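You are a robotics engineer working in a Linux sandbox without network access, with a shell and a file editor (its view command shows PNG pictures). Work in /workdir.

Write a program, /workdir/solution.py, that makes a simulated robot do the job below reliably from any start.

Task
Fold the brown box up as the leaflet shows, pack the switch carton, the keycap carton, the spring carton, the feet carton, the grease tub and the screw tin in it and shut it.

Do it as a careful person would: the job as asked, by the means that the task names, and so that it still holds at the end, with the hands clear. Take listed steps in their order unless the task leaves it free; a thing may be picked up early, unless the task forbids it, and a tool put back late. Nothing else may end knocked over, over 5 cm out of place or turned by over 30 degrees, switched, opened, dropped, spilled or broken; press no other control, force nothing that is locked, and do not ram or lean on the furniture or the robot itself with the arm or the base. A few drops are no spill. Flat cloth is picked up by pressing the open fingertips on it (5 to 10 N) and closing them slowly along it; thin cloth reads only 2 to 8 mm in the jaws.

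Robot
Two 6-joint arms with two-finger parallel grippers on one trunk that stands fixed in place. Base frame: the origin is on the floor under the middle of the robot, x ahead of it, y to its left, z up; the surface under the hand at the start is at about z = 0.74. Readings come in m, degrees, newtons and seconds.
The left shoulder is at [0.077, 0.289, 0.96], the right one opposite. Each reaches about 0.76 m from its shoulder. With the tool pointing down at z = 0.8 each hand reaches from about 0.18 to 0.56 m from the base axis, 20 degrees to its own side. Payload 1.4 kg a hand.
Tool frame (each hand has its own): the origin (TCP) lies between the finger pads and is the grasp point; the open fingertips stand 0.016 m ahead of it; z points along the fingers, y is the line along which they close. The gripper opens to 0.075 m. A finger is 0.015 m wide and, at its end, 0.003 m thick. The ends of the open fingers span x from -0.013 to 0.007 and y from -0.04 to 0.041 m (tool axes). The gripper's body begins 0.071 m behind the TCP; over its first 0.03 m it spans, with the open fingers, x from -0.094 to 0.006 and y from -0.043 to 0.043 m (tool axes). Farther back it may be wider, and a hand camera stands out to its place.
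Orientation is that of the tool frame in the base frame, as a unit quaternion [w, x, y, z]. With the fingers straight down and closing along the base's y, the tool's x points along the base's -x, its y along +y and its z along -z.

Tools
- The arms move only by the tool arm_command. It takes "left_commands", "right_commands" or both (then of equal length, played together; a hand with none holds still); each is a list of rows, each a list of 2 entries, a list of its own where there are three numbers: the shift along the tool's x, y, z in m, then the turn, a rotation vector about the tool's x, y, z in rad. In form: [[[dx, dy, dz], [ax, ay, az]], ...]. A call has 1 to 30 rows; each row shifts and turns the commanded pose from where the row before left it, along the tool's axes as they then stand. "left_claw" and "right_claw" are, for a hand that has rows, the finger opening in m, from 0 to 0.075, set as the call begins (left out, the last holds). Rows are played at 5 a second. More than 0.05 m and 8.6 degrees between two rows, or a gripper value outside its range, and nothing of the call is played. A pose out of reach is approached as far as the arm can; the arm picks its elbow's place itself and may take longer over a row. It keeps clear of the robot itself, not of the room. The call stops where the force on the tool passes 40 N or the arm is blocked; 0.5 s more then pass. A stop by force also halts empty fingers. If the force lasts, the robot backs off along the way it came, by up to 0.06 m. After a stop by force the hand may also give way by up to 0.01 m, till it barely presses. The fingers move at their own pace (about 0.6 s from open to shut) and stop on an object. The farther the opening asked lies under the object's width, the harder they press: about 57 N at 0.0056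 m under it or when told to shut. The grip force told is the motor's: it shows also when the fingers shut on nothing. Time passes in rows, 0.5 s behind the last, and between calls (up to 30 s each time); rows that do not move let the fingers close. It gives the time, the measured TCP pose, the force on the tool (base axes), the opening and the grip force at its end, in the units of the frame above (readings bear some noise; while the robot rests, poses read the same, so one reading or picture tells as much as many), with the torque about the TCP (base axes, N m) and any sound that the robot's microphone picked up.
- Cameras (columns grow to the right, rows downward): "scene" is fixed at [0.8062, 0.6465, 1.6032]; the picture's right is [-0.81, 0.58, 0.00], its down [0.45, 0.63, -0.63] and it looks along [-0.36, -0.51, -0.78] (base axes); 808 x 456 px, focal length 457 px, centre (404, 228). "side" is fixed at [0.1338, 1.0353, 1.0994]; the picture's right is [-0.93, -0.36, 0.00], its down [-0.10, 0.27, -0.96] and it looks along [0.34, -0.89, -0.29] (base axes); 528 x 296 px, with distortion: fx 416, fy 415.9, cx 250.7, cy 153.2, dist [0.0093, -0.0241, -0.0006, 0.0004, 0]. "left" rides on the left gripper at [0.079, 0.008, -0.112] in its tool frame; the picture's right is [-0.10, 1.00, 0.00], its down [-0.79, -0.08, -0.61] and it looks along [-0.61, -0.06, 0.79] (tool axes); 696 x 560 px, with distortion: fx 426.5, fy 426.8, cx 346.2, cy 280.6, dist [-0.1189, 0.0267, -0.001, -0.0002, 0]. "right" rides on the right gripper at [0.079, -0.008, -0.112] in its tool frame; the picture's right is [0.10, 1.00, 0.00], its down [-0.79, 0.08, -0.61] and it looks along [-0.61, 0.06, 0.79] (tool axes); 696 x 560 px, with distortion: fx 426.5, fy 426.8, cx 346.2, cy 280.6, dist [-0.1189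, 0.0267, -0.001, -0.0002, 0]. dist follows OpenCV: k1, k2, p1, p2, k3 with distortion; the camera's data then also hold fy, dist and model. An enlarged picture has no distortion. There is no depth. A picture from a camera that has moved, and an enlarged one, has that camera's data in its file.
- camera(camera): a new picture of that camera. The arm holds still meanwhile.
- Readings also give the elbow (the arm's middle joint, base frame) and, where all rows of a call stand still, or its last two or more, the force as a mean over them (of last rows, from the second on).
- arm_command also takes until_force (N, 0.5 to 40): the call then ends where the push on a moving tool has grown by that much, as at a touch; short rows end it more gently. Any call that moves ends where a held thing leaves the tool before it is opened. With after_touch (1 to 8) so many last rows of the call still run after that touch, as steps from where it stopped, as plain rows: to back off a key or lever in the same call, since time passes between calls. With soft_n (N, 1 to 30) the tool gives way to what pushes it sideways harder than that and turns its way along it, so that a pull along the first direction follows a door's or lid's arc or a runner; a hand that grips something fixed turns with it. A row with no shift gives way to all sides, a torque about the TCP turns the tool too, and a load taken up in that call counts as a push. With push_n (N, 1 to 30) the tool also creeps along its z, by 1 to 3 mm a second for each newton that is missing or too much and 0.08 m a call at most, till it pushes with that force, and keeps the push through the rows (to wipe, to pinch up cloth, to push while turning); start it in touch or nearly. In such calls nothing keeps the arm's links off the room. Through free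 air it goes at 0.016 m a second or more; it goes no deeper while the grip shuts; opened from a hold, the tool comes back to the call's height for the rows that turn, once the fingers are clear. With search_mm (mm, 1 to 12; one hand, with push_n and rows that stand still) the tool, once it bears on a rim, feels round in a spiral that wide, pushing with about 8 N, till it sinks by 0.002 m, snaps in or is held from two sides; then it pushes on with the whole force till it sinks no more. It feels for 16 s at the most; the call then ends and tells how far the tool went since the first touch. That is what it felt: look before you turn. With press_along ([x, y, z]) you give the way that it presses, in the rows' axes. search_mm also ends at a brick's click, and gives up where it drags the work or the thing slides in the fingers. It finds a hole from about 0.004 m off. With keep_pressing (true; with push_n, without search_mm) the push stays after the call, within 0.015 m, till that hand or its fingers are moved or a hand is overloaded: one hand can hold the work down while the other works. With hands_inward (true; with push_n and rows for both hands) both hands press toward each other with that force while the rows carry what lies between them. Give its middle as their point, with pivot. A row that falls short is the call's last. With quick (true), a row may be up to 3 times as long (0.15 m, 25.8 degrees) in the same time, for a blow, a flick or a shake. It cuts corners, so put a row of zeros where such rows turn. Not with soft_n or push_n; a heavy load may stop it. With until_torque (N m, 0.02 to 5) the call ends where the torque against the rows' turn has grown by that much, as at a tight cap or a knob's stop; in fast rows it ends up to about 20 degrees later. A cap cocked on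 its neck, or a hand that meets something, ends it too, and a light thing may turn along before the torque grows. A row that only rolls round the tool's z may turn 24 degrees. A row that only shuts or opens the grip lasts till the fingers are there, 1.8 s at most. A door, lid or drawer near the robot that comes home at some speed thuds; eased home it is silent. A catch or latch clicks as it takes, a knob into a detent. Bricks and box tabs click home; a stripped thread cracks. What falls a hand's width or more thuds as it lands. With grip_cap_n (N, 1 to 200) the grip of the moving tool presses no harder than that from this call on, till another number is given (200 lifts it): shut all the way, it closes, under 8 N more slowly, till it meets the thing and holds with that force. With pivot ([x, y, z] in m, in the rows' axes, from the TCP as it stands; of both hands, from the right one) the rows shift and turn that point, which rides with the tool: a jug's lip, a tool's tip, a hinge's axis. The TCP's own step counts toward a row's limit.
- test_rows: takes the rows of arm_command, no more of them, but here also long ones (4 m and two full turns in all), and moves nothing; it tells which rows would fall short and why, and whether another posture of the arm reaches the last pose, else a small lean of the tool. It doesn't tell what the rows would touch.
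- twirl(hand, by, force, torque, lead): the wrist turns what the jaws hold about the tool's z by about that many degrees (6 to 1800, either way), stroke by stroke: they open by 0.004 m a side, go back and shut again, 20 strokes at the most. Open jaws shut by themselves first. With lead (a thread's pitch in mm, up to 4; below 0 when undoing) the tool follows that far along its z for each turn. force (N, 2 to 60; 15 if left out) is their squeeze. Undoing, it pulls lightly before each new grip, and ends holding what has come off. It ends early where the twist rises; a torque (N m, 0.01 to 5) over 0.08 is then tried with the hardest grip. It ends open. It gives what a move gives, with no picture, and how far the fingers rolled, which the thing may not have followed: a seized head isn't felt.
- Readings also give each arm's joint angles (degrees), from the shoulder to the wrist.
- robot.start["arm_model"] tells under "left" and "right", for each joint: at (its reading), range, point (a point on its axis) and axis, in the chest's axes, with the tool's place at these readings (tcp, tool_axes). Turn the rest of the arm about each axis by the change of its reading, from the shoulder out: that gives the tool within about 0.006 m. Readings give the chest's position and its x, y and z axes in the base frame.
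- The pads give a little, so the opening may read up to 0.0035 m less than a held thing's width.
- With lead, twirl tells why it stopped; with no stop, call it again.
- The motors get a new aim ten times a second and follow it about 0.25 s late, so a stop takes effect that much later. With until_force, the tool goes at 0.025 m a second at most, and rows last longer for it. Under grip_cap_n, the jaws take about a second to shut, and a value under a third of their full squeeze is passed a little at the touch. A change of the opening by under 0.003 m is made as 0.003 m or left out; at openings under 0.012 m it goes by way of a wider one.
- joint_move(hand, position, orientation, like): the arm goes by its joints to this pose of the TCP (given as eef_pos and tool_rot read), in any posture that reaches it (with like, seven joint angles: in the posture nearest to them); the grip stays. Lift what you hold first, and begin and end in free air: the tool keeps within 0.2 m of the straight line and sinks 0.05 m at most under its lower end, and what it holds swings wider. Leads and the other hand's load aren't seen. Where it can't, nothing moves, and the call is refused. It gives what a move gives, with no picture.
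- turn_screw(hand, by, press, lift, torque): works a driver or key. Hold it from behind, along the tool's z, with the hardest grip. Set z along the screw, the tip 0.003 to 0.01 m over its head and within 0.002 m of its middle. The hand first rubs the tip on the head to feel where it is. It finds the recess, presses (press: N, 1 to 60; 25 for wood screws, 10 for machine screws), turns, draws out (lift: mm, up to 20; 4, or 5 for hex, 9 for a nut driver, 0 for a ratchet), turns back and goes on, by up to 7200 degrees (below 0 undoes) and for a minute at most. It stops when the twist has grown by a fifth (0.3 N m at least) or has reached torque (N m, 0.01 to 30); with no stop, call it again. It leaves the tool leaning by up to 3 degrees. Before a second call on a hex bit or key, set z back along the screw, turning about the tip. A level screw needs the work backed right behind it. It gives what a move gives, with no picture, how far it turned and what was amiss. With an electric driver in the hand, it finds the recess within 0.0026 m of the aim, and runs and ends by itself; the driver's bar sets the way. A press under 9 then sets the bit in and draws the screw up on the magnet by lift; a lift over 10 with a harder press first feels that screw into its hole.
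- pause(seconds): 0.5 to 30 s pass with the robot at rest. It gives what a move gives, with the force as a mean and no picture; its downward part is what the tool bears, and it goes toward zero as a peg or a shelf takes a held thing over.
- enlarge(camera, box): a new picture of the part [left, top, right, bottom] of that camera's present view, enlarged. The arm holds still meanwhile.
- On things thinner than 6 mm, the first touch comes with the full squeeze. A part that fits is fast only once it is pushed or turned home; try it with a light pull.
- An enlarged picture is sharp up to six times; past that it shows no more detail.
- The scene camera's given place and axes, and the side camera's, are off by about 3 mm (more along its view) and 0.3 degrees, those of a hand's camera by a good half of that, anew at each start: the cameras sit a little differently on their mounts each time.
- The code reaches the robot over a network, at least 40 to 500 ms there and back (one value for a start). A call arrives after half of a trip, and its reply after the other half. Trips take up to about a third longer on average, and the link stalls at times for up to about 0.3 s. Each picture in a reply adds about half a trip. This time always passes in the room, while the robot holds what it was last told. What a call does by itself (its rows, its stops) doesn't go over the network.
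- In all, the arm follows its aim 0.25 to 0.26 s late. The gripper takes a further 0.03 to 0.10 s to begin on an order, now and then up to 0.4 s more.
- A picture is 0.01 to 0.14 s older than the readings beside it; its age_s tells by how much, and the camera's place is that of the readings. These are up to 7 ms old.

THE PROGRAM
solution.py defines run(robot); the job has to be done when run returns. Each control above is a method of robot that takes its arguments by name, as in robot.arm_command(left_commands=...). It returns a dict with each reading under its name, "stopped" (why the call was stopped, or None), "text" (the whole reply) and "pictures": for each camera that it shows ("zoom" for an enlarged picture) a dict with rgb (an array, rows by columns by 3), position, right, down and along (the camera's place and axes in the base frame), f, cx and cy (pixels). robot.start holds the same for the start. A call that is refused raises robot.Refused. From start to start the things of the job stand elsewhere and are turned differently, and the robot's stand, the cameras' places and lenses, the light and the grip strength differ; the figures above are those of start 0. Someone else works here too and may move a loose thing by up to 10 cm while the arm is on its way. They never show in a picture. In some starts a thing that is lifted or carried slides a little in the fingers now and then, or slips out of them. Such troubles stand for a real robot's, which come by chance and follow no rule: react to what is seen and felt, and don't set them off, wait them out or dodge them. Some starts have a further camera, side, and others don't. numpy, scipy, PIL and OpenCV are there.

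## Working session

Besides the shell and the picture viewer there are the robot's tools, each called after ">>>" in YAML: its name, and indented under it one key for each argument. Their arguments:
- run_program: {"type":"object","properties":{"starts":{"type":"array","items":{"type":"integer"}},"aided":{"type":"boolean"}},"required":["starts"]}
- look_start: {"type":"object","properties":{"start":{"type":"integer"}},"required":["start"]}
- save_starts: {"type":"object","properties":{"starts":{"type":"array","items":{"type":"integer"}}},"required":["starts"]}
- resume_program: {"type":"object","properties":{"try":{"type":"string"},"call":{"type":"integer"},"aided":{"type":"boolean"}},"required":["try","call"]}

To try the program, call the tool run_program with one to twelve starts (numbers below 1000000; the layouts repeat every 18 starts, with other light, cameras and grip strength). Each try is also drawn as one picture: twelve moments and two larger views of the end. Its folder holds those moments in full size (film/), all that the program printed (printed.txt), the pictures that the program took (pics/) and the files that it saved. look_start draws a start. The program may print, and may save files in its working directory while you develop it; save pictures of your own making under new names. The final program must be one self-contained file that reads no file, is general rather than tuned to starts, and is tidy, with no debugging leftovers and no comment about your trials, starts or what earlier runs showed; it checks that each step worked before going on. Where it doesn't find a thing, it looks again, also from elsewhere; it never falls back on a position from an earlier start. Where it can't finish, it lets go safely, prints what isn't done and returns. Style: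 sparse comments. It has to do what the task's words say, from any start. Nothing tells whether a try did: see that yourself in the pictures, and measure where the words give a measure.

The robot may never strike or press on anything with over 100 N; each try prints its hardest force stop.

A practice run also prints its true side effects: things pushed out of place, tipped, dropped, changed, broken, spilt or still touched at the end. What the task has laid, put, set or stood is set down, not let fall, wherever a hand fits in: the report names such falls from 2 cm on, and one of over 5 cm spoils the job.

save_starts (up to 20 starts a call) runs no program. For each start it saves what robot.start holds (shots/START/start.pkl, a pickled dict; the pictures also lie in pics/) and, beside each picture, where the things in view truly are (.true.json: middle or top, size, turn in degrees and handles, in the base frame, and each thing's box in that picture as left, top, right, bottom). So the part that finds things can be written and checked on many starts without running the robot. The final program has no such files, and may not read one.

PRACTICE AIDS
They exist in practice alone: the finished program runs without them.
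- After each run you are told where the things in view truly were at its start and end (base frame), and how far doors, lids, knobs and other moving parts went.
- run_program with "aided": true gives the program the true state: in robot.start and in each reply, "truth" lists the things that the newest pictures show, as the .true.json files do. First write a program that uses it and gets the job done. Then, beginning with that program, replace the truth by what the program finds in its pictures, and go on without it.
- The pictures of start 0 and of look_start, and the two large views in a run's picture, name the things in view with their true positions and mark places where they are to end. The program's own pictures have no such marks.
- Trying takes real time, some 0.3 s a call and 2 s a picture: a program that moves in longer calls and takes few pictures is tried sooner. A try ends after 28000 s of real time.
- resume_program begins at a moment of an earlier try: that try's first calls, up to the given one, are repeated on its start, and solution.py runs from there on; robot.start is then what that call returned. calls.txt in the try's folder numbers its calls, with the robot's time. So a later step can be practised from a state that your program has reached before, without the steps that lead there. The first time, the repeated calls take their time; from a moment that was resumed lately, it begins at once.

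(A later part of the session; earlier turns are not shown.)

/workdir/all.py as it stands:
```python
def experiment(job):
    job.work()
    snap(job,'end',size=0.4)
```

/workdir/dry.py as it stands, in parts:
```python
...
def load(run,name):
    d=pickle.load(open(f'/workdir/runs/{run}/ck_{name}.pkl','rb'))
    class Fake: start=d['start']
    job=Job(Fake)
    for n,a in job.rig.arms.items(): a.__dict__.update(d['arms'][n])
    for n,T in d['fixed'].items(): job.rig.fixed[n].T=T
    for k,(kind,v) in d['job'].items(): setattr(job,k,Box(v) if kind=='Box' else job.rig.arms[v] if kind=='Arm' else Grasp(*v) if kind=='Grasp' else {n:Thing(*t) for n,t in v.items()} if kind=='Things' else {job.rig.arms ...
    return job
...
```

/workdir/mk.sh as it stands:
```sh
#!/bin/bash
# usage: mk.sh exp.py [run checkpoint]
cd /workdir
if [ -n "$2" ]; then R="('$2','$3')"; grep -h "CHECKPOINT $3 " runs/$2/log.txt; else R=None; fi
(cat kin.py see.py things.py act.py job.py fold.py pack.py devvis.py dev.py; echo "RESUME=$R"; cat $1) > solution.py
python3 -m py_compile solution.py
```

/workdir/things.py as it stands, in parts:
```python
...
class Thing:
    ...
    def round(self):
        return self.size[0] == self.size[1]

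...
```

View /workdir/runs/088_start49/film.png

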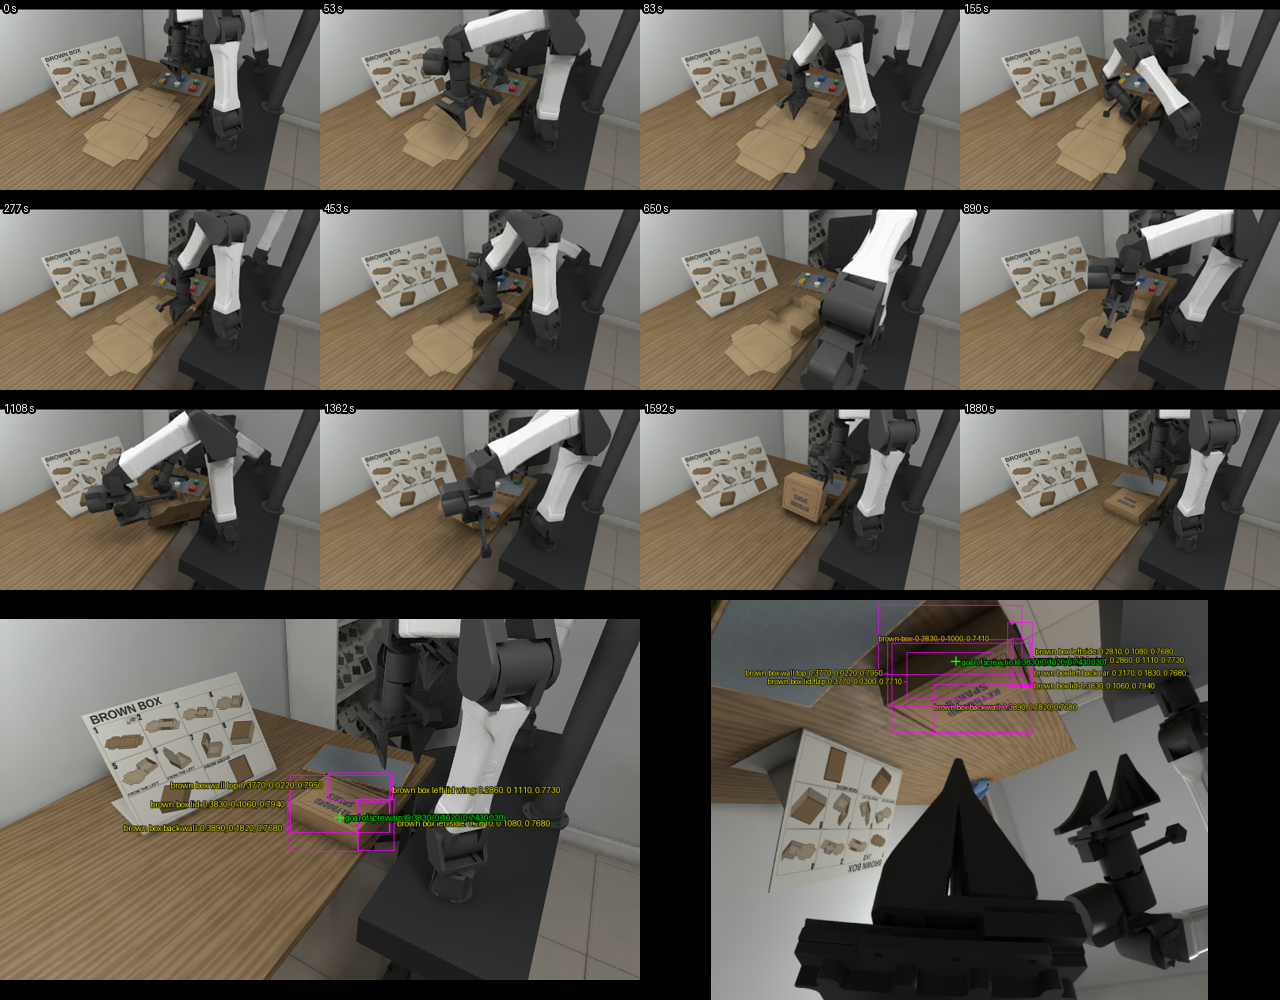

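```bash
cd /workdir && ./mk.sh all.py
```

```text
(no output)
```

>>> run_program:
  starts: [49,47,50,51]
  aided: true

```text
start 49: the program ran to its end; ended at 2310 s after 1357 calls; force stops 0; side effects: none; picture: runs/092_start49/film.png
truly, at the start (base frame, m): brown box middle [0.488, 0.189, 0.741], turned 4.0 degrees; switch carton middle [0.353, -0.103, 0.762], turned -83.0 degrees; brown box inside top [0.488, 0.191, 0.743], turned 4.0 degrees; keycap carton middle [0.457, -0.171, 0.763], turned -83.0 degrees; spring carton middle [0.541, -0.08, 0.761], turned -83.0 degrees; feet carton middle [0.363, -0.183, 0.761], turned -83.0 degrees; grease tub middle [0.447, -0.091, 0.762], turned -83.0 degrees; screw tin middle [0.551, -0.159, 0.761], turned -83.0 degrees; brown box left front ear middle [0.368, 0.073, 0.741], turned to -0.0 degrees (shut 90.0, open 0.0); brown box left side middle [0.36, 0.18, 0.741], turned to 0.0 degrees (shut 90.0, open 0.0); spare parts board middle [0.452, -0.131, 0.746], turned -83.0 degrees; brown box front wall middle [0.496, 0.081, 0.741], turned to -0.0 degrees (shut 90.0, open 0.0); brown box wall top middle [0.498, 0.051, 0.741], turned to -0.0 degrees (shut 90.0, open 0.0); brown box left back ear middle [0.353, 0.287, 0.741], turned to 0.0 degrees (shut 90.0, open 0.0); brown box inner wall middle [0.5, 0.022, 0.741], turned to -0.0 degrees (shut 90.0, open 0.0); brown box back wall middle [0.481, 0.297, 0.741], turned to -0.0 degrees (shut 90.0, open 0.0)
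truly, at the end (base frame, m): brown box middle [0.382, 0.108, 0.741], turned -3.0 degrees; switch carton middle [0.429, 0.146, 0.753], turned -94.0 degrees; brown box inside top [0.382, 0.11, 0.743], turned -3.0 degrees; keycap carton middle [0.326, 0.154, 0.754], turned -94.0 degrees; spring carton middle [0.381, 0.153, 0.752], turned -93.0 degrees; feet carton middle [0.328, 0.086, 0.752], turned 178.0 degrees; grease tub middle [0.427, 0.077, 0.753], turned 4.0 degrees; screw tin middle [0.385, 0.081, 0.752], turned -84.0 degrees; brown box left lid wing middle [0.285, 0.117, 0.773], turned to 88.0 degrees (shut 90.0, open 0.0); brown box left side middle [0.28, 0.114, 0.768], turned to 89.4 degrees (shut 90.0, open 0.0); brown box left back ear middle [0.314, 0.19, 0.768], turned to 90.7 degrees (shut 90.0, open 0.0); brown box lid middle [0.382, 0.114, 0.793], turned to 92.2 degrees (shut 90.0, open 0.0); brown box left front ear middle [0.305, 0.034, 0.768], turned to 89.6 degrees (shut 90.0, open 0.0); brown box back wall middle [0.387, 0.19, 0.768], turned to 88.6 degrees (shut 90.0, open 0.0); brown box wall top middle [0.377, 0.03, 0.795], turned to 84.3 degrees (shut 90.0, open 0.0); brown box lid flap middle [0.378, 0.038, 0.77], turned to 87.8 degrees (shut 90.0, open 0.0)
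truly, parts that move: brown box left front ear turns from 90 (shut) to 0 (open) degrees: -0 at the start, -18.6 to 151.4 on the way, 89.6 at the end; brown box left side turns from 90 (shut) to 0 (open) degrees: 0 at the start, 0 to 144.3 on the way, 89.4 at the end; brown box front wall turns from 90 (shut) to 0 (open) degrees: -0 at the start, -2 to 90.6 on the way, 89.5 at the end; brown box wall top turns from 90 (shut) to 0 (open) degrees: -0 at the start, -0.2 to 94.5 on the way, 84.3 at the end; brown box left back ear turns from 90 (shut) to 0 (open) degrees: 0 at the start, -18.8 to 150.9 on the way, 90.7 at the end; brown box inner wall turns from 90 (shut) to 0 (open) degrees: -0 at the start, -0.3 to 112.7 on the way, 94.9 at the end; brown box back wall turns from 90 (shut) to 0 (open) degrees: -0 at the start, -0.5 to 90.5 on the way, 88.6 at the end; brown box left lid wing turns from 90 (shut) to 0 (open) degrees: 0 at the start, 0 to 146.8 on the way, 88 at the end
Trouble raising the sides: the left hand can't reach [0.526 0.187 0.824].
Trouble packing the screw tin: the screw tin was missed.
Trouble shutting the box: the box doesn't look as expected.
Trouble shutting the box: the lid doesn't stay shut.
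Trouble shutting the box: the lid doesn't stay shut.
The box is folded, packed and shut.

start 47: the program ran to its end; ended at 1661 s after 861 calls; force stops 0; side effects: none; picture: runs/092_start47/film.png
truly, at the start (base frame, m): brown box middle [0.414, 0.134, 0.741], turned 6.0 degrees; switch carton middle [0.352, -0.121, 0.762], turned -85.0 degrees; brown box inside top [0.414, 0.136, 0.743], turned 6.0 degrees; keycap carton middle [0.454, -0.192, 0.763], turned -85.0 degrees; spring carton middle [0.542, -0.104, 0.761], turned -85.0 degrees; feet carton middle [0.359, -0.201, 0.761], turned -85.0 degrees; grease tub middle [0.447, -0.113, 0.762], turned -85.0 degrees; screw tin middle [0.549, -0.184, 0.761], turned -85.0 degrees; spare parts board middle [0.45, -0.153, 0.746], turned -85.0 degrees; brown box left side middle [0.286, 0.121, 0.741], turned to -0.0 degrees (shut 90.0, open 0.0); brown box left front ear middle [0.297, 0.014, 0.741], turned to -0.0 degrees (shut 90.0, open 0.0); brown box inner wall middle [0.43, -0.033, 0.741], turned to -0.0 degrees (shut 90.0, open 0.0); brown box left back ear middle [0.276, 0.228, 0.741], turned to 0.0 degrees (shut 90.0, open 0.0); brown box wall top middle [0.427, -0.004, 0.741], turned to -0.0 degrees (shut 90.0, open 0.0); brown box front wall middle [0.425, 0.026, 0.741], turned to -0.0 degrees (shut 90.0, open 0.0); brown box back wall middle [0.403, 0.242, 0.741], turned to -0.0 degrees (shut 90.0, open 0.0)
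truly, at the end (base frame, m): brown box middle [0.395, 0.105, 0.741], turned -4.0 degrees; switch carton middle [0.436, 0.133, 0.753], turned -93.0 degrees; brown box inside top [0.395, 0.107, 0.743], turned -4.0 degrees; keycap carton middle [0.337, 0.145, 0.754], turned -93.0 degrees; spring carton middle [0.386, 0.147, 0.752], turned -94.0 degrees; feet carton middle [0.342, 0.083, 0.752], turned 177.0 degrees; grease tub middle [0.436, 0.073, 0.753], turned 2.0 degrees; screw tin middle [0.391, 0.08, 0.752], turned -178.0 degrees; spare parts board middle [0.45, -0.153, 0.746], turned -85.0 degrees; brown box wall top middle [0.39, 0.027, 0.795], turned to 88.0 degrees (shut 90.0, open 0.0); brown box left front ear middle [0.318, 0.031, 0.768], turned to 89.6 degrees (shut 90.0, open 0.0); brown box front wall middle [0.39, 0.023, 0.768], turned to 89.5 degrees (shut 90.0, open 0.0); brown box lid flap middle [0.39, 0.035, 0.774], turned to 88.0 degrees (shut 90.0, open 0.0); brown box inner wall middle [0.39, 0.031, 0.769], turned to 91.2 degrees (shut 90.0, open 0.0); brown box right front ear middle [0.462, 0.022, 0.768], turned to 89.6 degrees (shut 90.0, open 0.0); brown box lid middle [0.395, 0.112, 0.795], turned to 91.7 degrees (shut 90.0, open 0.0)
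truly, parts that move: brown box left side turns from 90 (shut) to 0 (open) degrees: -0 at the start, -0 to 143.5 on the way, 89.1 at the end; brown box left front ear turns from 90 (shut) to 0 (open) degrees: -0 at the start, -15.9 to 152.6 on the way, 89.6 at the end; brown box inner wall turns from 90 (shut) to 0 (open) degrees: -0 at the start, -0 to 107.7 on the way, 91.2 at the end; brown box left back ear turns from 90 (shut) to 0 (open) degrees: 0 at the start, -16.1 to 151.4 on the way, 89.8 at the end; brown box wall top turns from 90 (shut) to 0 (open) degrees: -0 at the start, -0.2 to 97.5 on the way, 88 at the end; brown box front wall turns from 90 (shut) to 0 (open) degrees: -0 at the start, -2.4 to 90.6 on the way, 89.5 at the end; brown box back wall turns from 90 (shut) to 0 (open) degrees: -0 at the start, -0.9 to 90.6 on the way, 87.6 at the end; brown box left lid wing turns from 90 (shut) to 0 (open) degrees: 0 at the start, 0 to 149.1 on the way, 88.4 at the end
Trouble raising the sides: the left hand has no hold on the near panel.
The box is folded, packed and shut.

start 50: the program ran to its end; ended at 1679 s after 902 calls; force stops 0; side effects: none; picture: runs/092_start50/film.png
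truly, at the start (base frame, m): brown box middle [0.44, 0.211, 0.741], turned -27.0 degrees; switch carton middle [0.357, -0.118, 0.762], turned -78.0 degrees; brown box inside top [0.44, 0.213, 0.743], turned -27.0 degrees; keycap carton middle [0.466, -0.177, 0.763], turned -78.0 degrees; spring carton middle [0.543, -0.079, 0.761], turned -78.0 degrees; feet carton middle [0.373, -0.196, 0.761], turned -78.0 degrees; grease tub middle [0.45, -0.099, 0.762], turned -78.0 degrees; screw tin middle [0.559, -0.158, 0.761], turned -78.0 degrees; brown box inner wall middle [0.364, 0.062, 0.741], turned to -0.0 degrees (shut 90.0, open 0.0); brown box wall top middle [0.377, 0.088, 0.741], turned to -0.0 degrees (shut 90.0, open 0.0); brown box front wall middle [0.391, 0.115, 0.741], turned to -0.0 degrees (shut 90.0, open 0.0); brown box left front ear middle [0.277, 0.174, 0.741], turned to -0.0 degrees (shut 90.0, open 0.0); spare parts board middle [0.458, -0.138, 0.746], turned -78.0 degrees; brown box left side middle [0.325, 0.269, 0.741], turned to 0.0 degrees (shut 90.0, open 0.0); brown box right front ear middle [0.505, 0.057, 0.741], turned to -0.0 degrees (shut 90.0, open 0.0); brown box right side middle [0.554, 0.153, 0.741], turned to 0.0 degrees (shut 90.0, open 0.0)
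truly, at the end (base frame, m): brown box middle [0.383, 0.109, 0.741], turned -5.0 degrees; switch carton middle [0.422, 0.136, 0.753], turned -93.0 degrees; brown box inside top [0.383, 0.111, 0.743], turned -5.0 degrees; keycap carton middle [0.327, 0.155, 0.754], turned -95.0 degrees; spring carton middle [0.378, 0.142, 0.752], turned -96.0 degrees; feet carton middle [0.324, 0.089, 0.752], turned -5.0 degrees; grease tub middle [0.422, 0.079, 0.753], turned 7.0 degrees; screw tin middle [0.379, 0.083, 0.752], turned -157.0 degrees; brown box left back ear middle [0.318, 0.193, 0.768], turned to 89.7 degrees (shut 90.0, open 0.0); spare parts board middle [0.458, -0.138, 0.746], turned -78.0 degrees; brown box back wall middle [0.39, 0.191, 0.768], turned to 87.7 degrees (shut 90.0, open 0.0); brown box wall top middle [0.377, 0.031, 0.795], turned to 88.3 degrees (shut 90.0, open 0.0); brown box left front ear middle [0.304, 0.037, 0.768], turned to 89.6 degrees (shut 90.0, open 0.0); brown box front wall middle [0.376, 0.028, 0.768], turned to 89.5 degrees (shut 90.0, open 0.0); brown box left lid wing middle [0.286, 0.121, 0.773], turned to 88.4 degrees (shut 90.0, open 0.0); brown box inner wall middle [0.377, 0.035, 0.769], turned to 90.9 degrees (shut 90.0, open 0.0)
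truly, parts that move: brown box inner wall turns from 90 (shut) to 0 (open) degrees: -0 at the start, -0 to 108.8 on the way, 90.9 at the end; brown box wall top turns from 90 (shut) to 0 (open) degrees: -0 at the start, -0.9 to 98.7 on the way, 88.3 at the end; brown box front wall turns from 90 (shut) to 0 (open) degrees: -0 at the start, -2.3 to 90.5 on the way, 89.5 at the end; brown box left front ear turns from 90 (shut) to 0 (open) degrees: -0 at the start, -18 to 151.8 on the way, 89.6 at the end; brown box left side turns from 90 (shut) to 0 (open) degrees: 0 at the start, 0 to 144.1 on the way, 89.2 at the end; brown box right front ear turns from 90 (shut) to 0 (open) degrees: -0 at the start, -31.6 to 152.7 on the way, 89.6 at the end; brown box right side turns from 90 (shut) to 0 (open) degrees: 0 at the start, -0.1 to 149 on the way, 89.2 at the end; brown box left back ear turns from 90 (shut) to 0 (open) degrees: 0 at the start, -18.3 to 151 on the way, 89.7 at the end
Trouble folding the wings: the left hand has no hold on the far wing panel.
The box is folded, packed and shut.

start 51: the program ran to its end; ended at 130 s after 115 calls; force stops 0; side effects: none; picture: runs/092_start51/film.png
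truly, at the start (base frame, m): brown box middle [0.432, 0.218, 0.741], turned -20.0 degrees; switch carton middle [0.406, -0.084, 0.762], turned -95.0 degrees; brown box inside top [0.433, 0.219, 0.743], turned -20.0 degrees; keycap carton middle [0.493, -0.172, 0.763], turned -95.0 degrees; spring carton middle [0.595, -0.101, 0.761], turned -95.0 degrees; feet carton middle [0.399, -0.163, 0.761], turned -95.0 degrees; grease tub middle [0.5, -0.092, 0.762], turned -95.0 degrees; screw tin middle [0.588, -0.18, 0.761], turned -95.0 degrees; brown box front wall middle [0.395, 0.116, 0.741], turned to -0.0 degrees (shut 90.0, open 0.0); brown box left front ear middle [0.275, 0.16, 0.741], turned to -0.0 degrees (shut 90.0, open 0.0); brown box left side middle [0.312, 0.262, 0.741], turned to 0.0 degrees (shut 90.0, open 0.0); brown box wall top middle [0.385, 0.088, 0.741], turned to -0.0 degrees (shut 90.0, open 0.0); brown box inner wall middle [0.375, 0.06, 0.741], turned to -0.0 degrees (shut 90.0, open 0.0); brown box back wall middle [0.469, 0.32, 0.741], turned to -0.0 degrees (shut 90.0, open 0.0); brown box left back ear middle [0.348, 0.363, 0.741], turned to 0.0 degrees (shut 90.0, open 0.0); brown box right front ear middle [0.516, 0.073, 0.741], turned to -0.0 degrees (shut 90.0, open 0.0)
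truly, at the end (base frame, m): brown box middle [0.432, 0.218, 0.741], turned -20.0 degrees; switch carton middle [0.406, -0.084, 0.762], turned -95.0 degrees; brown box inside top [0.433, 0.219, 0.743], turned -20.0 degrees; keycap carton middle [0.493, -0.172, 0.763], turned -95.0 degrees; spring carton middle [0.595, -0.101, 0.761], turned -95.0 degrees; feet carton middle [0.399, -0.163, 0.761], turned -95.0 degrees; grease tub middle [0.5, -0.092, 0.762], turned -95.0 degrees; screw tin middle [0.588, -0.18, 0.761], turned -95.0 degrees; brown box left back ear middle [0.348, 0.363, 0.741], turned to 0.0 degrees (shut 90.0, open 0.0); brown box left lid wing middle [0.395, 0.46, 0.741], turned to 0.0 degrees (shut 90.0, open 0.0); brown box left side middle [0.312, 0.262, 0.741], turned to 0.0 degrees (shut 90.0, open 0.0); spare parts board middle [0.497, -0.132, 0.746], turned -95.0 degrees; brown box back wall middle [0.469, 0.32, 0.741], turned to -0.0 degrees (shut 90.0, open 0.0); brown box lid middle [0.504, 0.416, 0.741], turned to 0.0 degrees (shut 90.0, open 0.0); brown box left front ear middle [0.275, 0.16, 0.741], turned to -0.0 degrees (shut 90.0, open 0.0); brown box lid flap middle [0.538, 0.509, 0.741], turned to 0.0 degrees (shut 90.0, open 0.0)
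truly, parts that move: brown box front wall turns from 90 (shut) to 0 (open) degrees: -0 at the start, -0 to -0 on the way, -0 at the end; brown box left front ear turns from 90 (shut) to 0 (open) degrees: -0 at the start, -0 to -0 on the way, -0 at the end; brown box left side turns from 90 (shut) to 0 (open) degrees: 0 at the start, 0 to 0 on the way, 0 at the end; brown box wall top turns from 90 (shut) to 0 (open) degrees: -0 at the start, -0 to -0 on the way, -0 at the end; brown box inner wall turns from 90 (shut) to 0 (open) degrees: -0 at the start, -0 to -0 on the way, -0 at the end; brown box back wall turns from 90 (shut) to 0 (open) degrees: -0 at the start, -0 to -0 on the way, -0 at the end; brown box left back ear turns from 90 (shut) to 0 (open) degrees: 0 at the start, 0 to 0 on the way, 0 at the end; brown box right front ear turns from 90 (shut) to 0 (open) degrees: -0 at the start, -0 to -0 on the way, -0 at the end
Trouble finding the blank: the blank isn't seen.
Trouble finding the blank: the blank isn't seen.
Trouble finding the blank: the blank isn't seen.
Trouble finding the blank: the blank isn't seen.
Trouble finding the blank: the blank isn't seen.
Trouble finding the blank: the blank isn't seen.
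Not done: finding the blank, raising the sides, folding the ears in, making the front wall, raising the lid, folding the wings, folding the tuck, packing the switch carton, packing the keycap carton, packing the spring carton, packing the feet carton, packing the grease tub, packing the screw tin, shutting the box.
```

```bash
cd /workdir && grep -n "^blank" runs/092_start51/log.txt | head -5; ls runs/092_start51/pics | head -5; grep -n "def seek_box" -A62 see.py; grep -n "def share" -B6 -A6 see.py; python3 - <<'E'
import cv2,glob
f=sorted(glob.glob('/workdir/runs/092_start51/pics/*scene.png'))[1]
cv2.imwrite('/workdir/tmp.png',cv2.resize(cv2.imread(f),None,fx=1.5,fy=1.5,interpolation=cv2.INTER_CUBIC))
E
```

```text
1:blank 0.2741 [ 47.41 173.  ] [np.float64(0.377), np.float64(0.359), np.float64(1.077)]
2:blank 0.2605 [ 44.29 170.  ] [np.float64(0.377), np.float64(0.357), np.float64(1.106)]
3:blank 0.2897 [ 49.53 171.  ] [np.float64(0.377), np.float64(0.359), np.float64(1.174)]
8:blank 0.2979 [ 49.45 166.  ] [np.float64(0.374), np.float64(0.359), np.float64(2.749)]
9:blank 0.3032 [ 53.06 175.  ] [np.float64(0.377), np.float64(0.364), np.float64(1.044)]
000_left.json
000_left.png
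000_right.json
000_right.png
000_scene.json
444:def seek_box(view, box, span=0.16, degrees=45):
445-    """The place near the given one at which the box's edges best meet the picture's."""
446-    for step, turn, blur in ((0.007, 2.0, 2), (0.002, 0.6, 0)):
447-        maps = edge_maps(view, blur)
448-        shifts = np.arange(-span, span + 1e-6, step)
449-        shifts = np.array([(a, b, 0) for a in shifts for b in shifts])
450-        best = (-1, None)
451-        for yaw in box["yaw"] + np.arange(-degrees, degrees + 0.01, turn):
452-            turned = box.but(yaw=yaw)
453-            _, side, points, along = (values[::2] for values in facing_edges(turned, view.T[:3, 3]))
454-            tangent = view.pixels(points + 0.001 * along) - view.pixels(points)
455-            out = np.c_[-tangent[:, 1], tangent[:, 0]] * side[:, None]
456-            score = map_score(view, maps, view.pixels(points + shifts[:, None]), out)
457-            if score.max() > best[0]:
458-                dx, dy, _ = shifts[score.argmax()]
459-                best = (score.max(), turned.but(x=box["x"] + dx, y=box["y"] + dy))
460-        box, span, degrees = best[1], 1.5 * step, 1.5 * turn
461-    return box
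462-
463-
464-def finger_outline(opening):
465-    """Samples of the fingers' outline as a hand camera sees it: point, direction, outward side."""
466-    points, along, sides = [], [], []
467-    outer = [(-50, 23), (-42, 19.8), (-32, 15.5), (-22, 11.4), (-14, 7.8), (-8, 6.4), (0, 5), (8, 3.6), (14, 2.5)]
468-    inner = [(14, -5.1), (8, -10.4), (0, -17.5), (-8, -23), (-16, -28.7), (-24, -33.5), (-32, -38.6)]
469-    half = opening * 500
470-    for s in (-1, 1):
471-        for line in ([(6.5, s * (half + t), z) for z, t in outer], [(x, s * half, z) for z, x in inner],
472-                     [(4, s * half, 14.3), (-4.1, s * half, 14.3)], [(6.5, s * (half + 2.2), 14.3), (6.5, s * (half + 0.8), 14.3)]):
473-            line = np.array(line) / 1000
474-            for a, b in zip(line[:-1], line[1:]):
475-                for u in (0.25, 0.75):
476-                    points.append(a + u * (b - a)), along.append(unit(b - a)), sides.append(s)
477-    return np.array(points), np.array(along), np.array(sides)
478-
479-
480-def fit_mount(views, mount, opening):
481-    """The hand camera's true frame in the tool's, from where its pictures show the open fingers."""
482-    points, along, sides = finger_outline(opening)
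483-
484-    def camera(x):
485-        return nudge(mount, np.r_[x[:3] * 0.0018, x[3:] * 0.002], mount[:3, 3])
486-
487-    x = np.zeros(6)
488-    for reach in (14, 10, 6, 4, 2, 2):
489-        uv = views[0].pixels(points, camera(x))
490-        tangent = views[0].pixels(points + 0.001 * along, camera(x)) - uv
491-        out = np.c_[-tangent[:, 1], tangent[:, 0]] * (sides / np.linalg.norm(tangent, axis=1))[:, None]
492-        found = [find_steps(view, uv, out, reach, lambda step: -step - 0.06) for view in views]
493-
494-        def misses(x):
495-            moved = ((views[0].pixels(points, camera(x)) - uv) * out).sum(1)
496-            return np.concatenate([moved - shift for shift, _ in found])
497-
498-        x = robust_step(misses, x, 4 * np.concatenate([weight for _, weight in found]) / len(views), 2 * reach)
499-    return camera(x)
306-
307-def tally(report, names=NAMES):
308-    """How many of these panels' edge samples were found, and how many were in sight."""
309-    return report.reshape(-1, 2, len(NAMES))[:, :, [NAMES.index(n) for n in names]].sum((0, 2))
310-
311-
312:def share(report, names=NAMES):
313-    found, sought = tally(report, names)
314-    return found / max(sought, 1)
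315-
316-
317-def merit(report):
318-    return report[:, 0].sum() - 0.45 * report[:, 1].sum()
```

View /workdir/tmp.png

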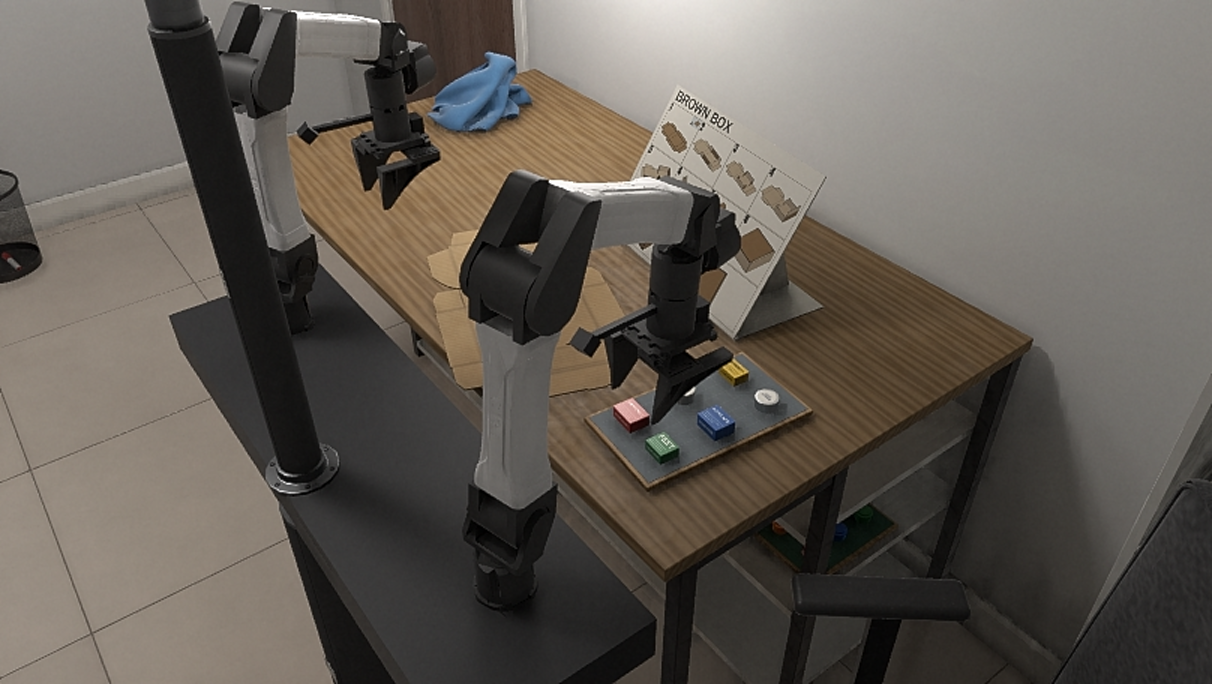

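```bash
cd /workdir && python3 - <<'E'
import cv2,numpy as np,glob,json
ims=[]
S=sorted(int(s.split('/')[1]) for s in glob.glob('shots/*'))
rows=[]
for s in S:
    d=json.load(open(f'shots/{s}/pics/000_scene.json'))
    rows.append((np.degrees(np.arctan2(d['position'][1]-0.1,d['position'][0]-0.45))%360,s,d['position'],d['f']))
rows.sort()
d=json.load(open('runs/092_start51/pics/000_scene.json')); print(d)
print(' '.join(f"{s}({s%18}):{a:.0f}/{np.hypot(p[0]-.45,p[1]-.1):.2f}/{p[2]:.2f}" for a,s,p,f in rows))
for a,s,p,f in rows:
    im=cv2.imread(f'shots/{s}/pics/000_scene.png')
    im=cv2.resize(im,(160,90),interpolation=cv2.INTER_AREA); cv2.putText(im,str(s),(3,12),0,0.4,(0,255,255)); ims.append(im)
while len(ims)%8: ims.append(ims[0]*0)
cv2.imwrite('tmp.png',np.vstack([np.hstack(ims[i:i+8]) for i in range(0,len(ims),8)]))
E
for r in runs/0{78,80,84,85,87,88,92}_*; do python3 -c "
import json,sys,math
d=json.load(open('$r/pics/000_scene.json'));p=d['position'];print('$r'[9:],round(math.degrees(math.atan2(p[1]-.1,p[0]-.45))%360),end='; ')"; done
```

```text
{'position': [-0.2419, -0.8843, 1.6859], 'right': [0.7993, -0.6009, 0.0], 'down': [-0.3639, -0.484, -0.7958], 'along': [0.4782, 0.6361, -0.6055], 'f': 626.4, 'cx': 404.0, 'cy': 228.0, 'age_s': 0.088}
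14(14):50/0.69/1.55 235(1):54/0.58/1.70 218(2):54/0.60/1.64 0(0):57/0.65/1.60 234(0):61/0.68/1.55 255(3):61/0.55/1.72 250(16):62/0.95/1.76 207(9):62/0.59/1.65 256(4):67/0.73/1.51 3(3):75/0.77/1.57 205(7):81/0.79/1.34 7(7):82/0.74/1.42 204(6):90/0.80/1.41 13(13):93/0.75/1.44 211(13):96/0.77/1.44 6(6):96/0.86/1.33 213(15):97/0.76/1.48 241(7):100/0.78/1.36 253(1):101/0.75/1.52 215(17):101/0.85/1.40 17(17):101/0.78/1.51 231(15):102/0.74/1.51 222(6):105/1.39/1.89 1(1):105/1.49/1.79 15(15):105/1.03/1.71 229(13):106/0.77/1.44 249(15):106/0.59/1.67 232(16):106/0.67/1.57 240(6):107/0.85/1.37 230(14):107/1.13/1.56 251(17):107/0.82/1.43 224(8):108/0.67/1.59 209(11):109/0.80/1.39 238(4):109/0.70/1.55 233(17):110/0.80/1.46 247(13):110/0.73/1.50 242(8):111/0.81/1.44 243(9):111/0.85/1.43 226(10):111/1.16/1.59 8(8):112/0.81/1.42 47(11):112/1.07/1.64 245(11):112/1.08/1.63 214(16):112/0.87/1.35 258(6):113/1.11/1.60 5(5):114/0.69/1.57 252(0):116/0.72/1.53 11(11):121/0.84/1.36 248(14):121/0.86/1.40 4(4):121/0.76/1.48 202(4):123/0.61/1.65 216(0):124/1.11/1.60 236(2):125/1.45/1.82 16(16):126/1.14/1.56 210(12):126/1.15/1.53 237(3):127/0.84/1.42 203(5):128/0.80/1.42 221(5):128/1.12/1.55 2(2):128/1.12/1.59 220(4):129/0.81/1.43 223(7):215/0.76/1.64 212(14):225/0.66/1.72 217(1):225/0.75/1.73 200(2):233/0.85/1.99 206(8):249/0.83/1.64 225(9):250/0.66/1.74 208(10):252/0.69/1.71 12(12):260/0.88/1.58 219(3):260/0.83/1.61 257(5):273/0.81/1.55 246(12):282/0.98/1.44 239(5):288/0.92/1.48 9(9):296/0.85/1.60 227(11):303/0.60/1.53 10(10):307/0.65/1.48 244(10):308/0.53/1.60 228(12):316/0.58/1.59 201(3):333/0.53/1.67 254(2):348/0.48/1.66
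start4 121; start5 114; start6 96; start7 82; start10 307; start5 114; start8 112; start9 296; start29 123; start30 266; start31 105; start32 112; start33 100; start34 40; start35 102; start36 121; start35 102; start36 121; start37 110; start38 120; start39 278; start47 112; start49 123; start47 112; start49 123; start50 46; start51 235; 
```

View /workdir/tmp.png

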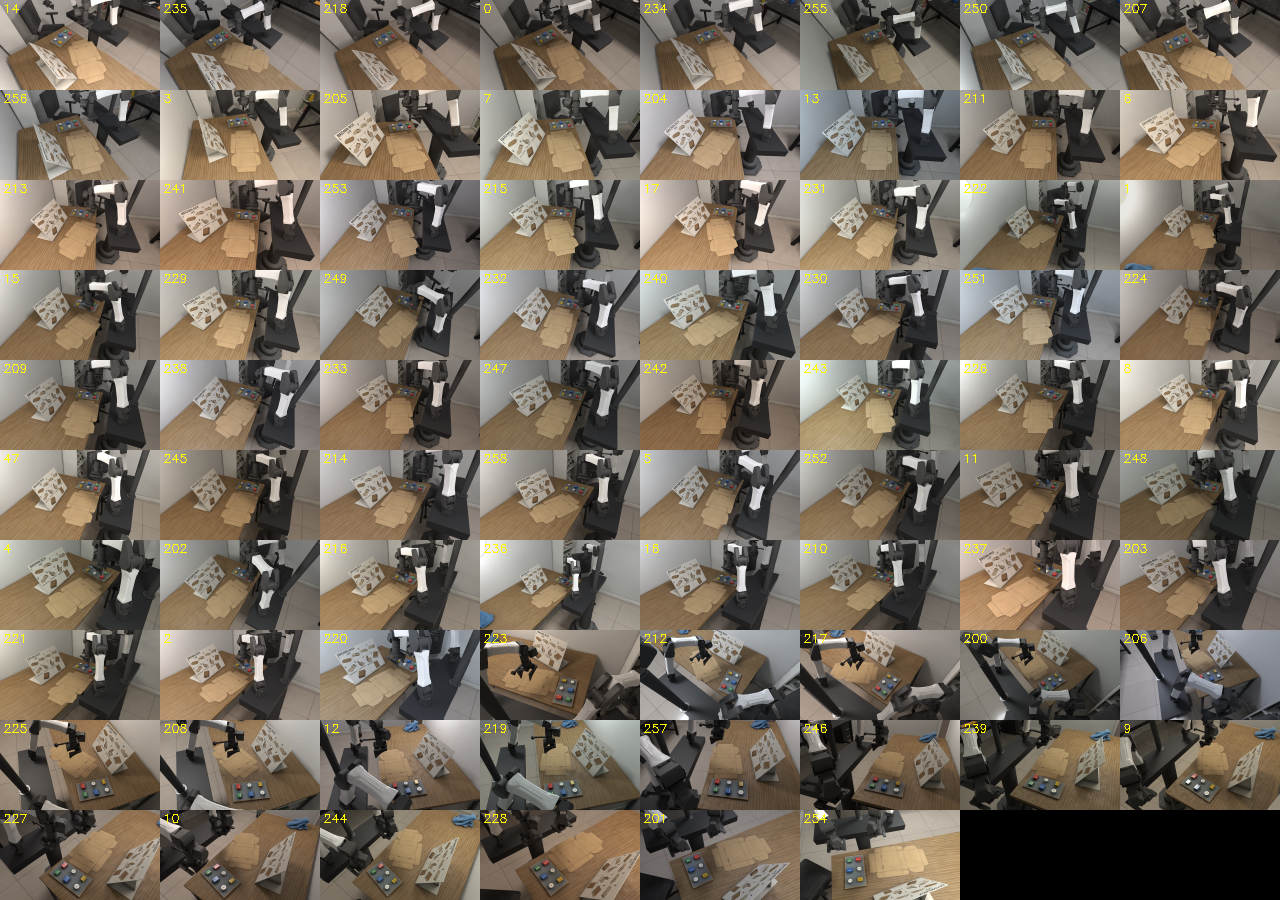

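```bash
cd /workdir && sed -n 1,222p job.py
```

```text
# ---------------------------------------------------------------- moving about

FAR = 0.64
KEEP, SAG, CREEP = 0.6, 2.0, 5.5
LEVERS = np.array([0.5, 0.5, 0.4, 0.25, 0.25, 0.22])


def leaning(degrees, toward, y):
    """Tool axes: fingers down but leaning so that they point toward a compass angle; y is the closing line's angle."""
    heading = rot(EZ, toward) @ EX
    return rot(np.cross(heading, EZ), degrees) @ frame(-EZ, rot(EZ, y) @ EX)


def at(point, R, tip=TIP):
    """The tool pose that puts its point tip at a point given in mm."""
    return pose(np.asarray(point, float) / 1000 - R @ tip, R)


def crease(box, name):
    """A crease's frame: x across the flat panel, y along the crease from its middle, z out of the parent's inner face."""
    parent, point, axis, outline = PANELS[name]
    middle = point + axis * ((outline - point) @ axis).mean()
    return box.panels()[parent] @ pose(middle, np.column_stack([np.cross(EZ, axis), -axis, EZ]))


def width(name):
    _, point, axis, outline = PANELS[name]
    return 1000 * ((outline - point) @ np.cross(EZ, axis)).max()


def polar(r, degrees, along=0.0):
    return np.array([r * math.cos(math.radians(degrees)), along, r * math.sin(math.radians(degrees))])


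def astride(degrees, lean, flip):
    """Tool axes in a crease's frame, with the fingers flat along a panel folded that far."""
    z, x = -polar(1, degrees), flip * EY
    return np.column_stack([x, np.cross(z, x), z]) @ turn_about(0 * EY, EY, math.radians(lean))[:3, :3]


def corner(lean, y=0.0):
    """The point of the fingertip that leads when the hand leans."""
    return TIP + [-0.005 * np.clip(lean / 10, -1, 1), y / 1000, 0]


def settled(rest, held, seconds):
    """Where a crease springs back to after being held folded."""
    return max(rest, rest + (KEEP * held - SAG - rest) * (1 - math.exp(-seconds / CREEP)))


def sweep(turn):
    """About how far the hand goes when the joints turn that much."""
    return np.abs(turn * LEVERS).max()


def stride(a, b, step):
    return list(np.linspace(a, b, math.ceil(sweep(b - a) / step + 1e-9) + 1)[1:])


def card_gap(box, points, names):
    least, frames = 1.0, box.panels()
    for name in names:
        outline = PANELS[name][3]
        p = apply(inv(frames[name]), points)
        edge = np.roll(outline, -1, 0) - outline
        normal = np.c_[edge[:, 1], -edge[:, 0]] / np.linalg.norm(edge, axis=1)[:, None]
        beside = (p[:, :2] @ normal.T - (outline[:, :2] * normal).sum(1)).max(1)
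        least = min(least, np.hypot(np.maximum(beside, 0), p[:, 2]).min() - CARD / 2)
    return least


class Worker:
    """Knows where the box is and keeps the arms clear of it, of the room and of each other."""

    def __init__(self, robot):
        self.rig = Rig(robot)
        self.left, self.right = self.rig.left, self.rig.right
        self.box = Box(x=0.45, y=0.2)
        self.offset, self.stock, self.attempt = np.zeros(3), 0.04, 0
        self.loose, self.packed = {}, {}
        self.weight, self.holds = None, {}
        self.inward = set()
        self.locked = set()
        self.chance = np.random.default_rng(0)

    def other(self, arm):
        return self.rig.arms[OTHER[arm.name]]

    def gap(self, arm, q, opening, box=None, touched=(), other=None):
        """The least room round an arm, in m; the fingers may meet what touched names."""
        box = box or self.box
        fingers, body, bones = arm.cloud(q, opening)
        hand = np.r_[fingers, body]
        x, y, z = (hand + self.offset).T
        other = self.other(arm).hull() if other is None else other
        gaps = [body[:, 2].min() - TABLE, fingers[:, 2].min() - TABLE + 0.014 * ("table" in touched) + ("edge" in touched),
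                bones[:, 2].min() - BONE - TABLE, np.maximum(x - PLATFORM[0], z - PLATFORM[2]).min(),
                np.maximum(FAR + 0.45 * (z - TABLE) - x, -0.08 - y).min(),
                np.maximum(y + 0.02, z - TABLE - self.stock).min() if "board" not in touched else 1.0,
                card_gap(box, body, NAMES), card_gap(box, bones, NAMES) - BONE,
                card_gap(box, fingers, [name for name in NAMES if name not in touched]),
                cKDTree(bones[:12]).query(body)[0].min() - BONE - 0.008]
        for tree, radius in other:
            gaps += [tree.query(hand[::4])[0].min() - radius - 0.016, tree.query(bones)[0].min() - radius - BONE - 0.02]
        gaps += [thing.gap(points) for things, points in ((self.loose, hand), (self.packed, apply(inv(box.frame), hand)))
                 for name, thing in things.items() if name not in touched]
        self.why = int(np.argmin(gaps))
        return min(gaps)

    def choose(self, options, touched, what, avoid=None):
        """The best of options (cost, arm, way, [(pose, opening, box), ...]) that is within reach and clear.

        avoid stands in for the other arm's present hull."""
        ranked = []
        for cost, arm, way, keys in options:
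            room = 15.0
            for T, _, _ in keys:
                room = min(room, arm.room(arm.joints(T)))
                if room < 3:
                    break
            else:
                ranked.append((cost - 0.5 * room, len(ranked), arm, way, keys))
        best = (np.inf, None, None)
        hulls = {arm: self.other(arm).hull() if avoid is None else avoid for arm in (self.left, self.right)}
        for cost, _, arm, way, keys in sorted(ranked):
            if cost >= best[0]:
                break
            gap = 0.012
            for T, opening, box in keys:
                gap = min(gap, self.gap(arm, arm.joints(T), opening, box, touched, hulls[arm]))
                if gap < 0.003:
                    break
            else:
                best = min(best, (cost + 1500 * (0.012 - gap), arm, way), key=lambda b: b[0])
        if best[1] is None:
            if self.make_room():
                return self.choose(options, touched, what, avoid)
            raise NoWay(f"no hand gets at {what}")
        log('choose', what, best[1].name, ' '.join(str(best[2]).split())[:30], round(best[0], 1), 'of', len(ranked))
        return best[1:]

    def route(self, arm, goal, opening):
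        """Postures that lead to a goal, keeping more room the farther they are from both ends."""
        other = self.other(arm).hull()
        ends = [(q, self.gap(arm, q, opening, other=other)) for q in (arm.want, goal)]
        room = min(3, arm.room(arm.want), arm.room(goal)) - 0.1

        def clear(q):
            needed = min([0.025] + [gap - 0.002 + 0.12 * sweep(q - end) for end, gap in ends])
            return arm.room(q) > room and self.gap(arm, q, opening, other=other) >= needed

        def grow(tree, q):
            way = min(tree, key=lambda way: np.linalg.norm((way[-1] - q) * LEVERS))
            steps = list(itertools.takewhile(clear, stride(way[-1], q, 0.016)))
            tree += [way + [step] for step in steps[::-3]]
            return way + steps[-1:]

        trees, home = [[[arm.want]], [[goal]]], arm.joints(self.home(arm))
        for n in range(500):
            via = self.chance.dirichlet([0.5] * 3) @ [arm.want, goal, home] + self.chance.normal(size=6) * 0.12 / LEVERS ** 0.7
            ways = [grow(trees[n % 2], via if n else goal)]
            ways.append(grow(trees[1 - n % 2], ways[0][-1]))
            if np.allclose(ways[0][-1], ways[1][-1]):
                corners = ways[n % 2] + ways[1 - n % 2][-2::-1]
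                break
        else:
            raise Trouble(f"the {arm.name} hand has no free way")
        path = [corners.pop(0)]
        while corners:
            last = next(i for i in range(len(corners))[::-1] if i == 0 or all(map(clear, stride(path[-1], corners[i], 0.016))))
            path += stride(path[-1], corners[last], 0.028) + [corners[last]]
            del corners[:last + 1]
        return path[1:]

    def travel(self, arm, T, claw=None):
        """Through free air to a pose."""
        if arm.adrift:
            self.rig.swing(arm, arm.now)
        path = self.route(arm, arm.plan([T])[0], max(arm.claw, claw or 0))
        self.inward.discard(arm.name)
        self.rig.play({arm: path}, {} if claw is None else {arm: claw})

    def make_room(self):
        """Sends home the arms that rest in front of the trunk, and tells whether there were any."""
        arms = [self.rig.arms[name] for name in sorted(self.inward)]
        for arm in arms:
            self.travel(arm, self.home(arm))
        return bool(arms)

    def approach(self, arm, aim, **spreads):
        """Travels to the pose and opening that aim() gives, looks at the box from there and lines up with it."""
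        before = self.box
        self.travel(arm, *aim())
        self.look(arm, **spreads)
        if apart(before, self.box) > 0.02:
            raise Trouble("the box has moved")
        self.rig.move(arm, aim()[0], step=0.01)
        self.rig.settle(arm, 0.0015, 2)

    def withdraw(self, arm, by=0.045):
        """Draws the hand back along its fingers, as far as the arm can."""
        path = line(arm.goal, arm.goal @ pose(-by * EZ), 0.012)
        path = list(itertools.takewhile(lambda T: arm.room(arm.joints(T)) > 1, path))
        if path:
            self.rig.play({arm: path})

    def home(self, arm):
        return pose([0.27, 0.42, 0.96] if arm is self.left else [0.30, -0.22, 0.95], leaning(0, 0, 90))

    def vantage(self, arm, names):
        """A pose near home from which the hand's camera sees these panels above the fingers."""
        frames = self.box.panels()
        target = np.mean([apply(frames[name], PANELS[name][3]).mean(0) for name in names], 0)
        options = []
        for up, lean, toward, turn in itertools.product((0, 0.05), (0, 15, 30, 45), range(-120, 121, 20), (0, -30, 30, -60, 60)):
            T = pose(self.home(arm)[:3, 3] + up * EZ, leaning(lean, toward, toward + 90 + turn))
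            ray = unit(apply(inv(T @ arm.mount), target))
            options.append((math.degrees(math.acos(ray @ unit((0, -0.33, 1)))) - 60 * up, arm, T, [(T, OPEN, self.box)]))
        return self.choose(options, (), "a place to look from")[1]
```

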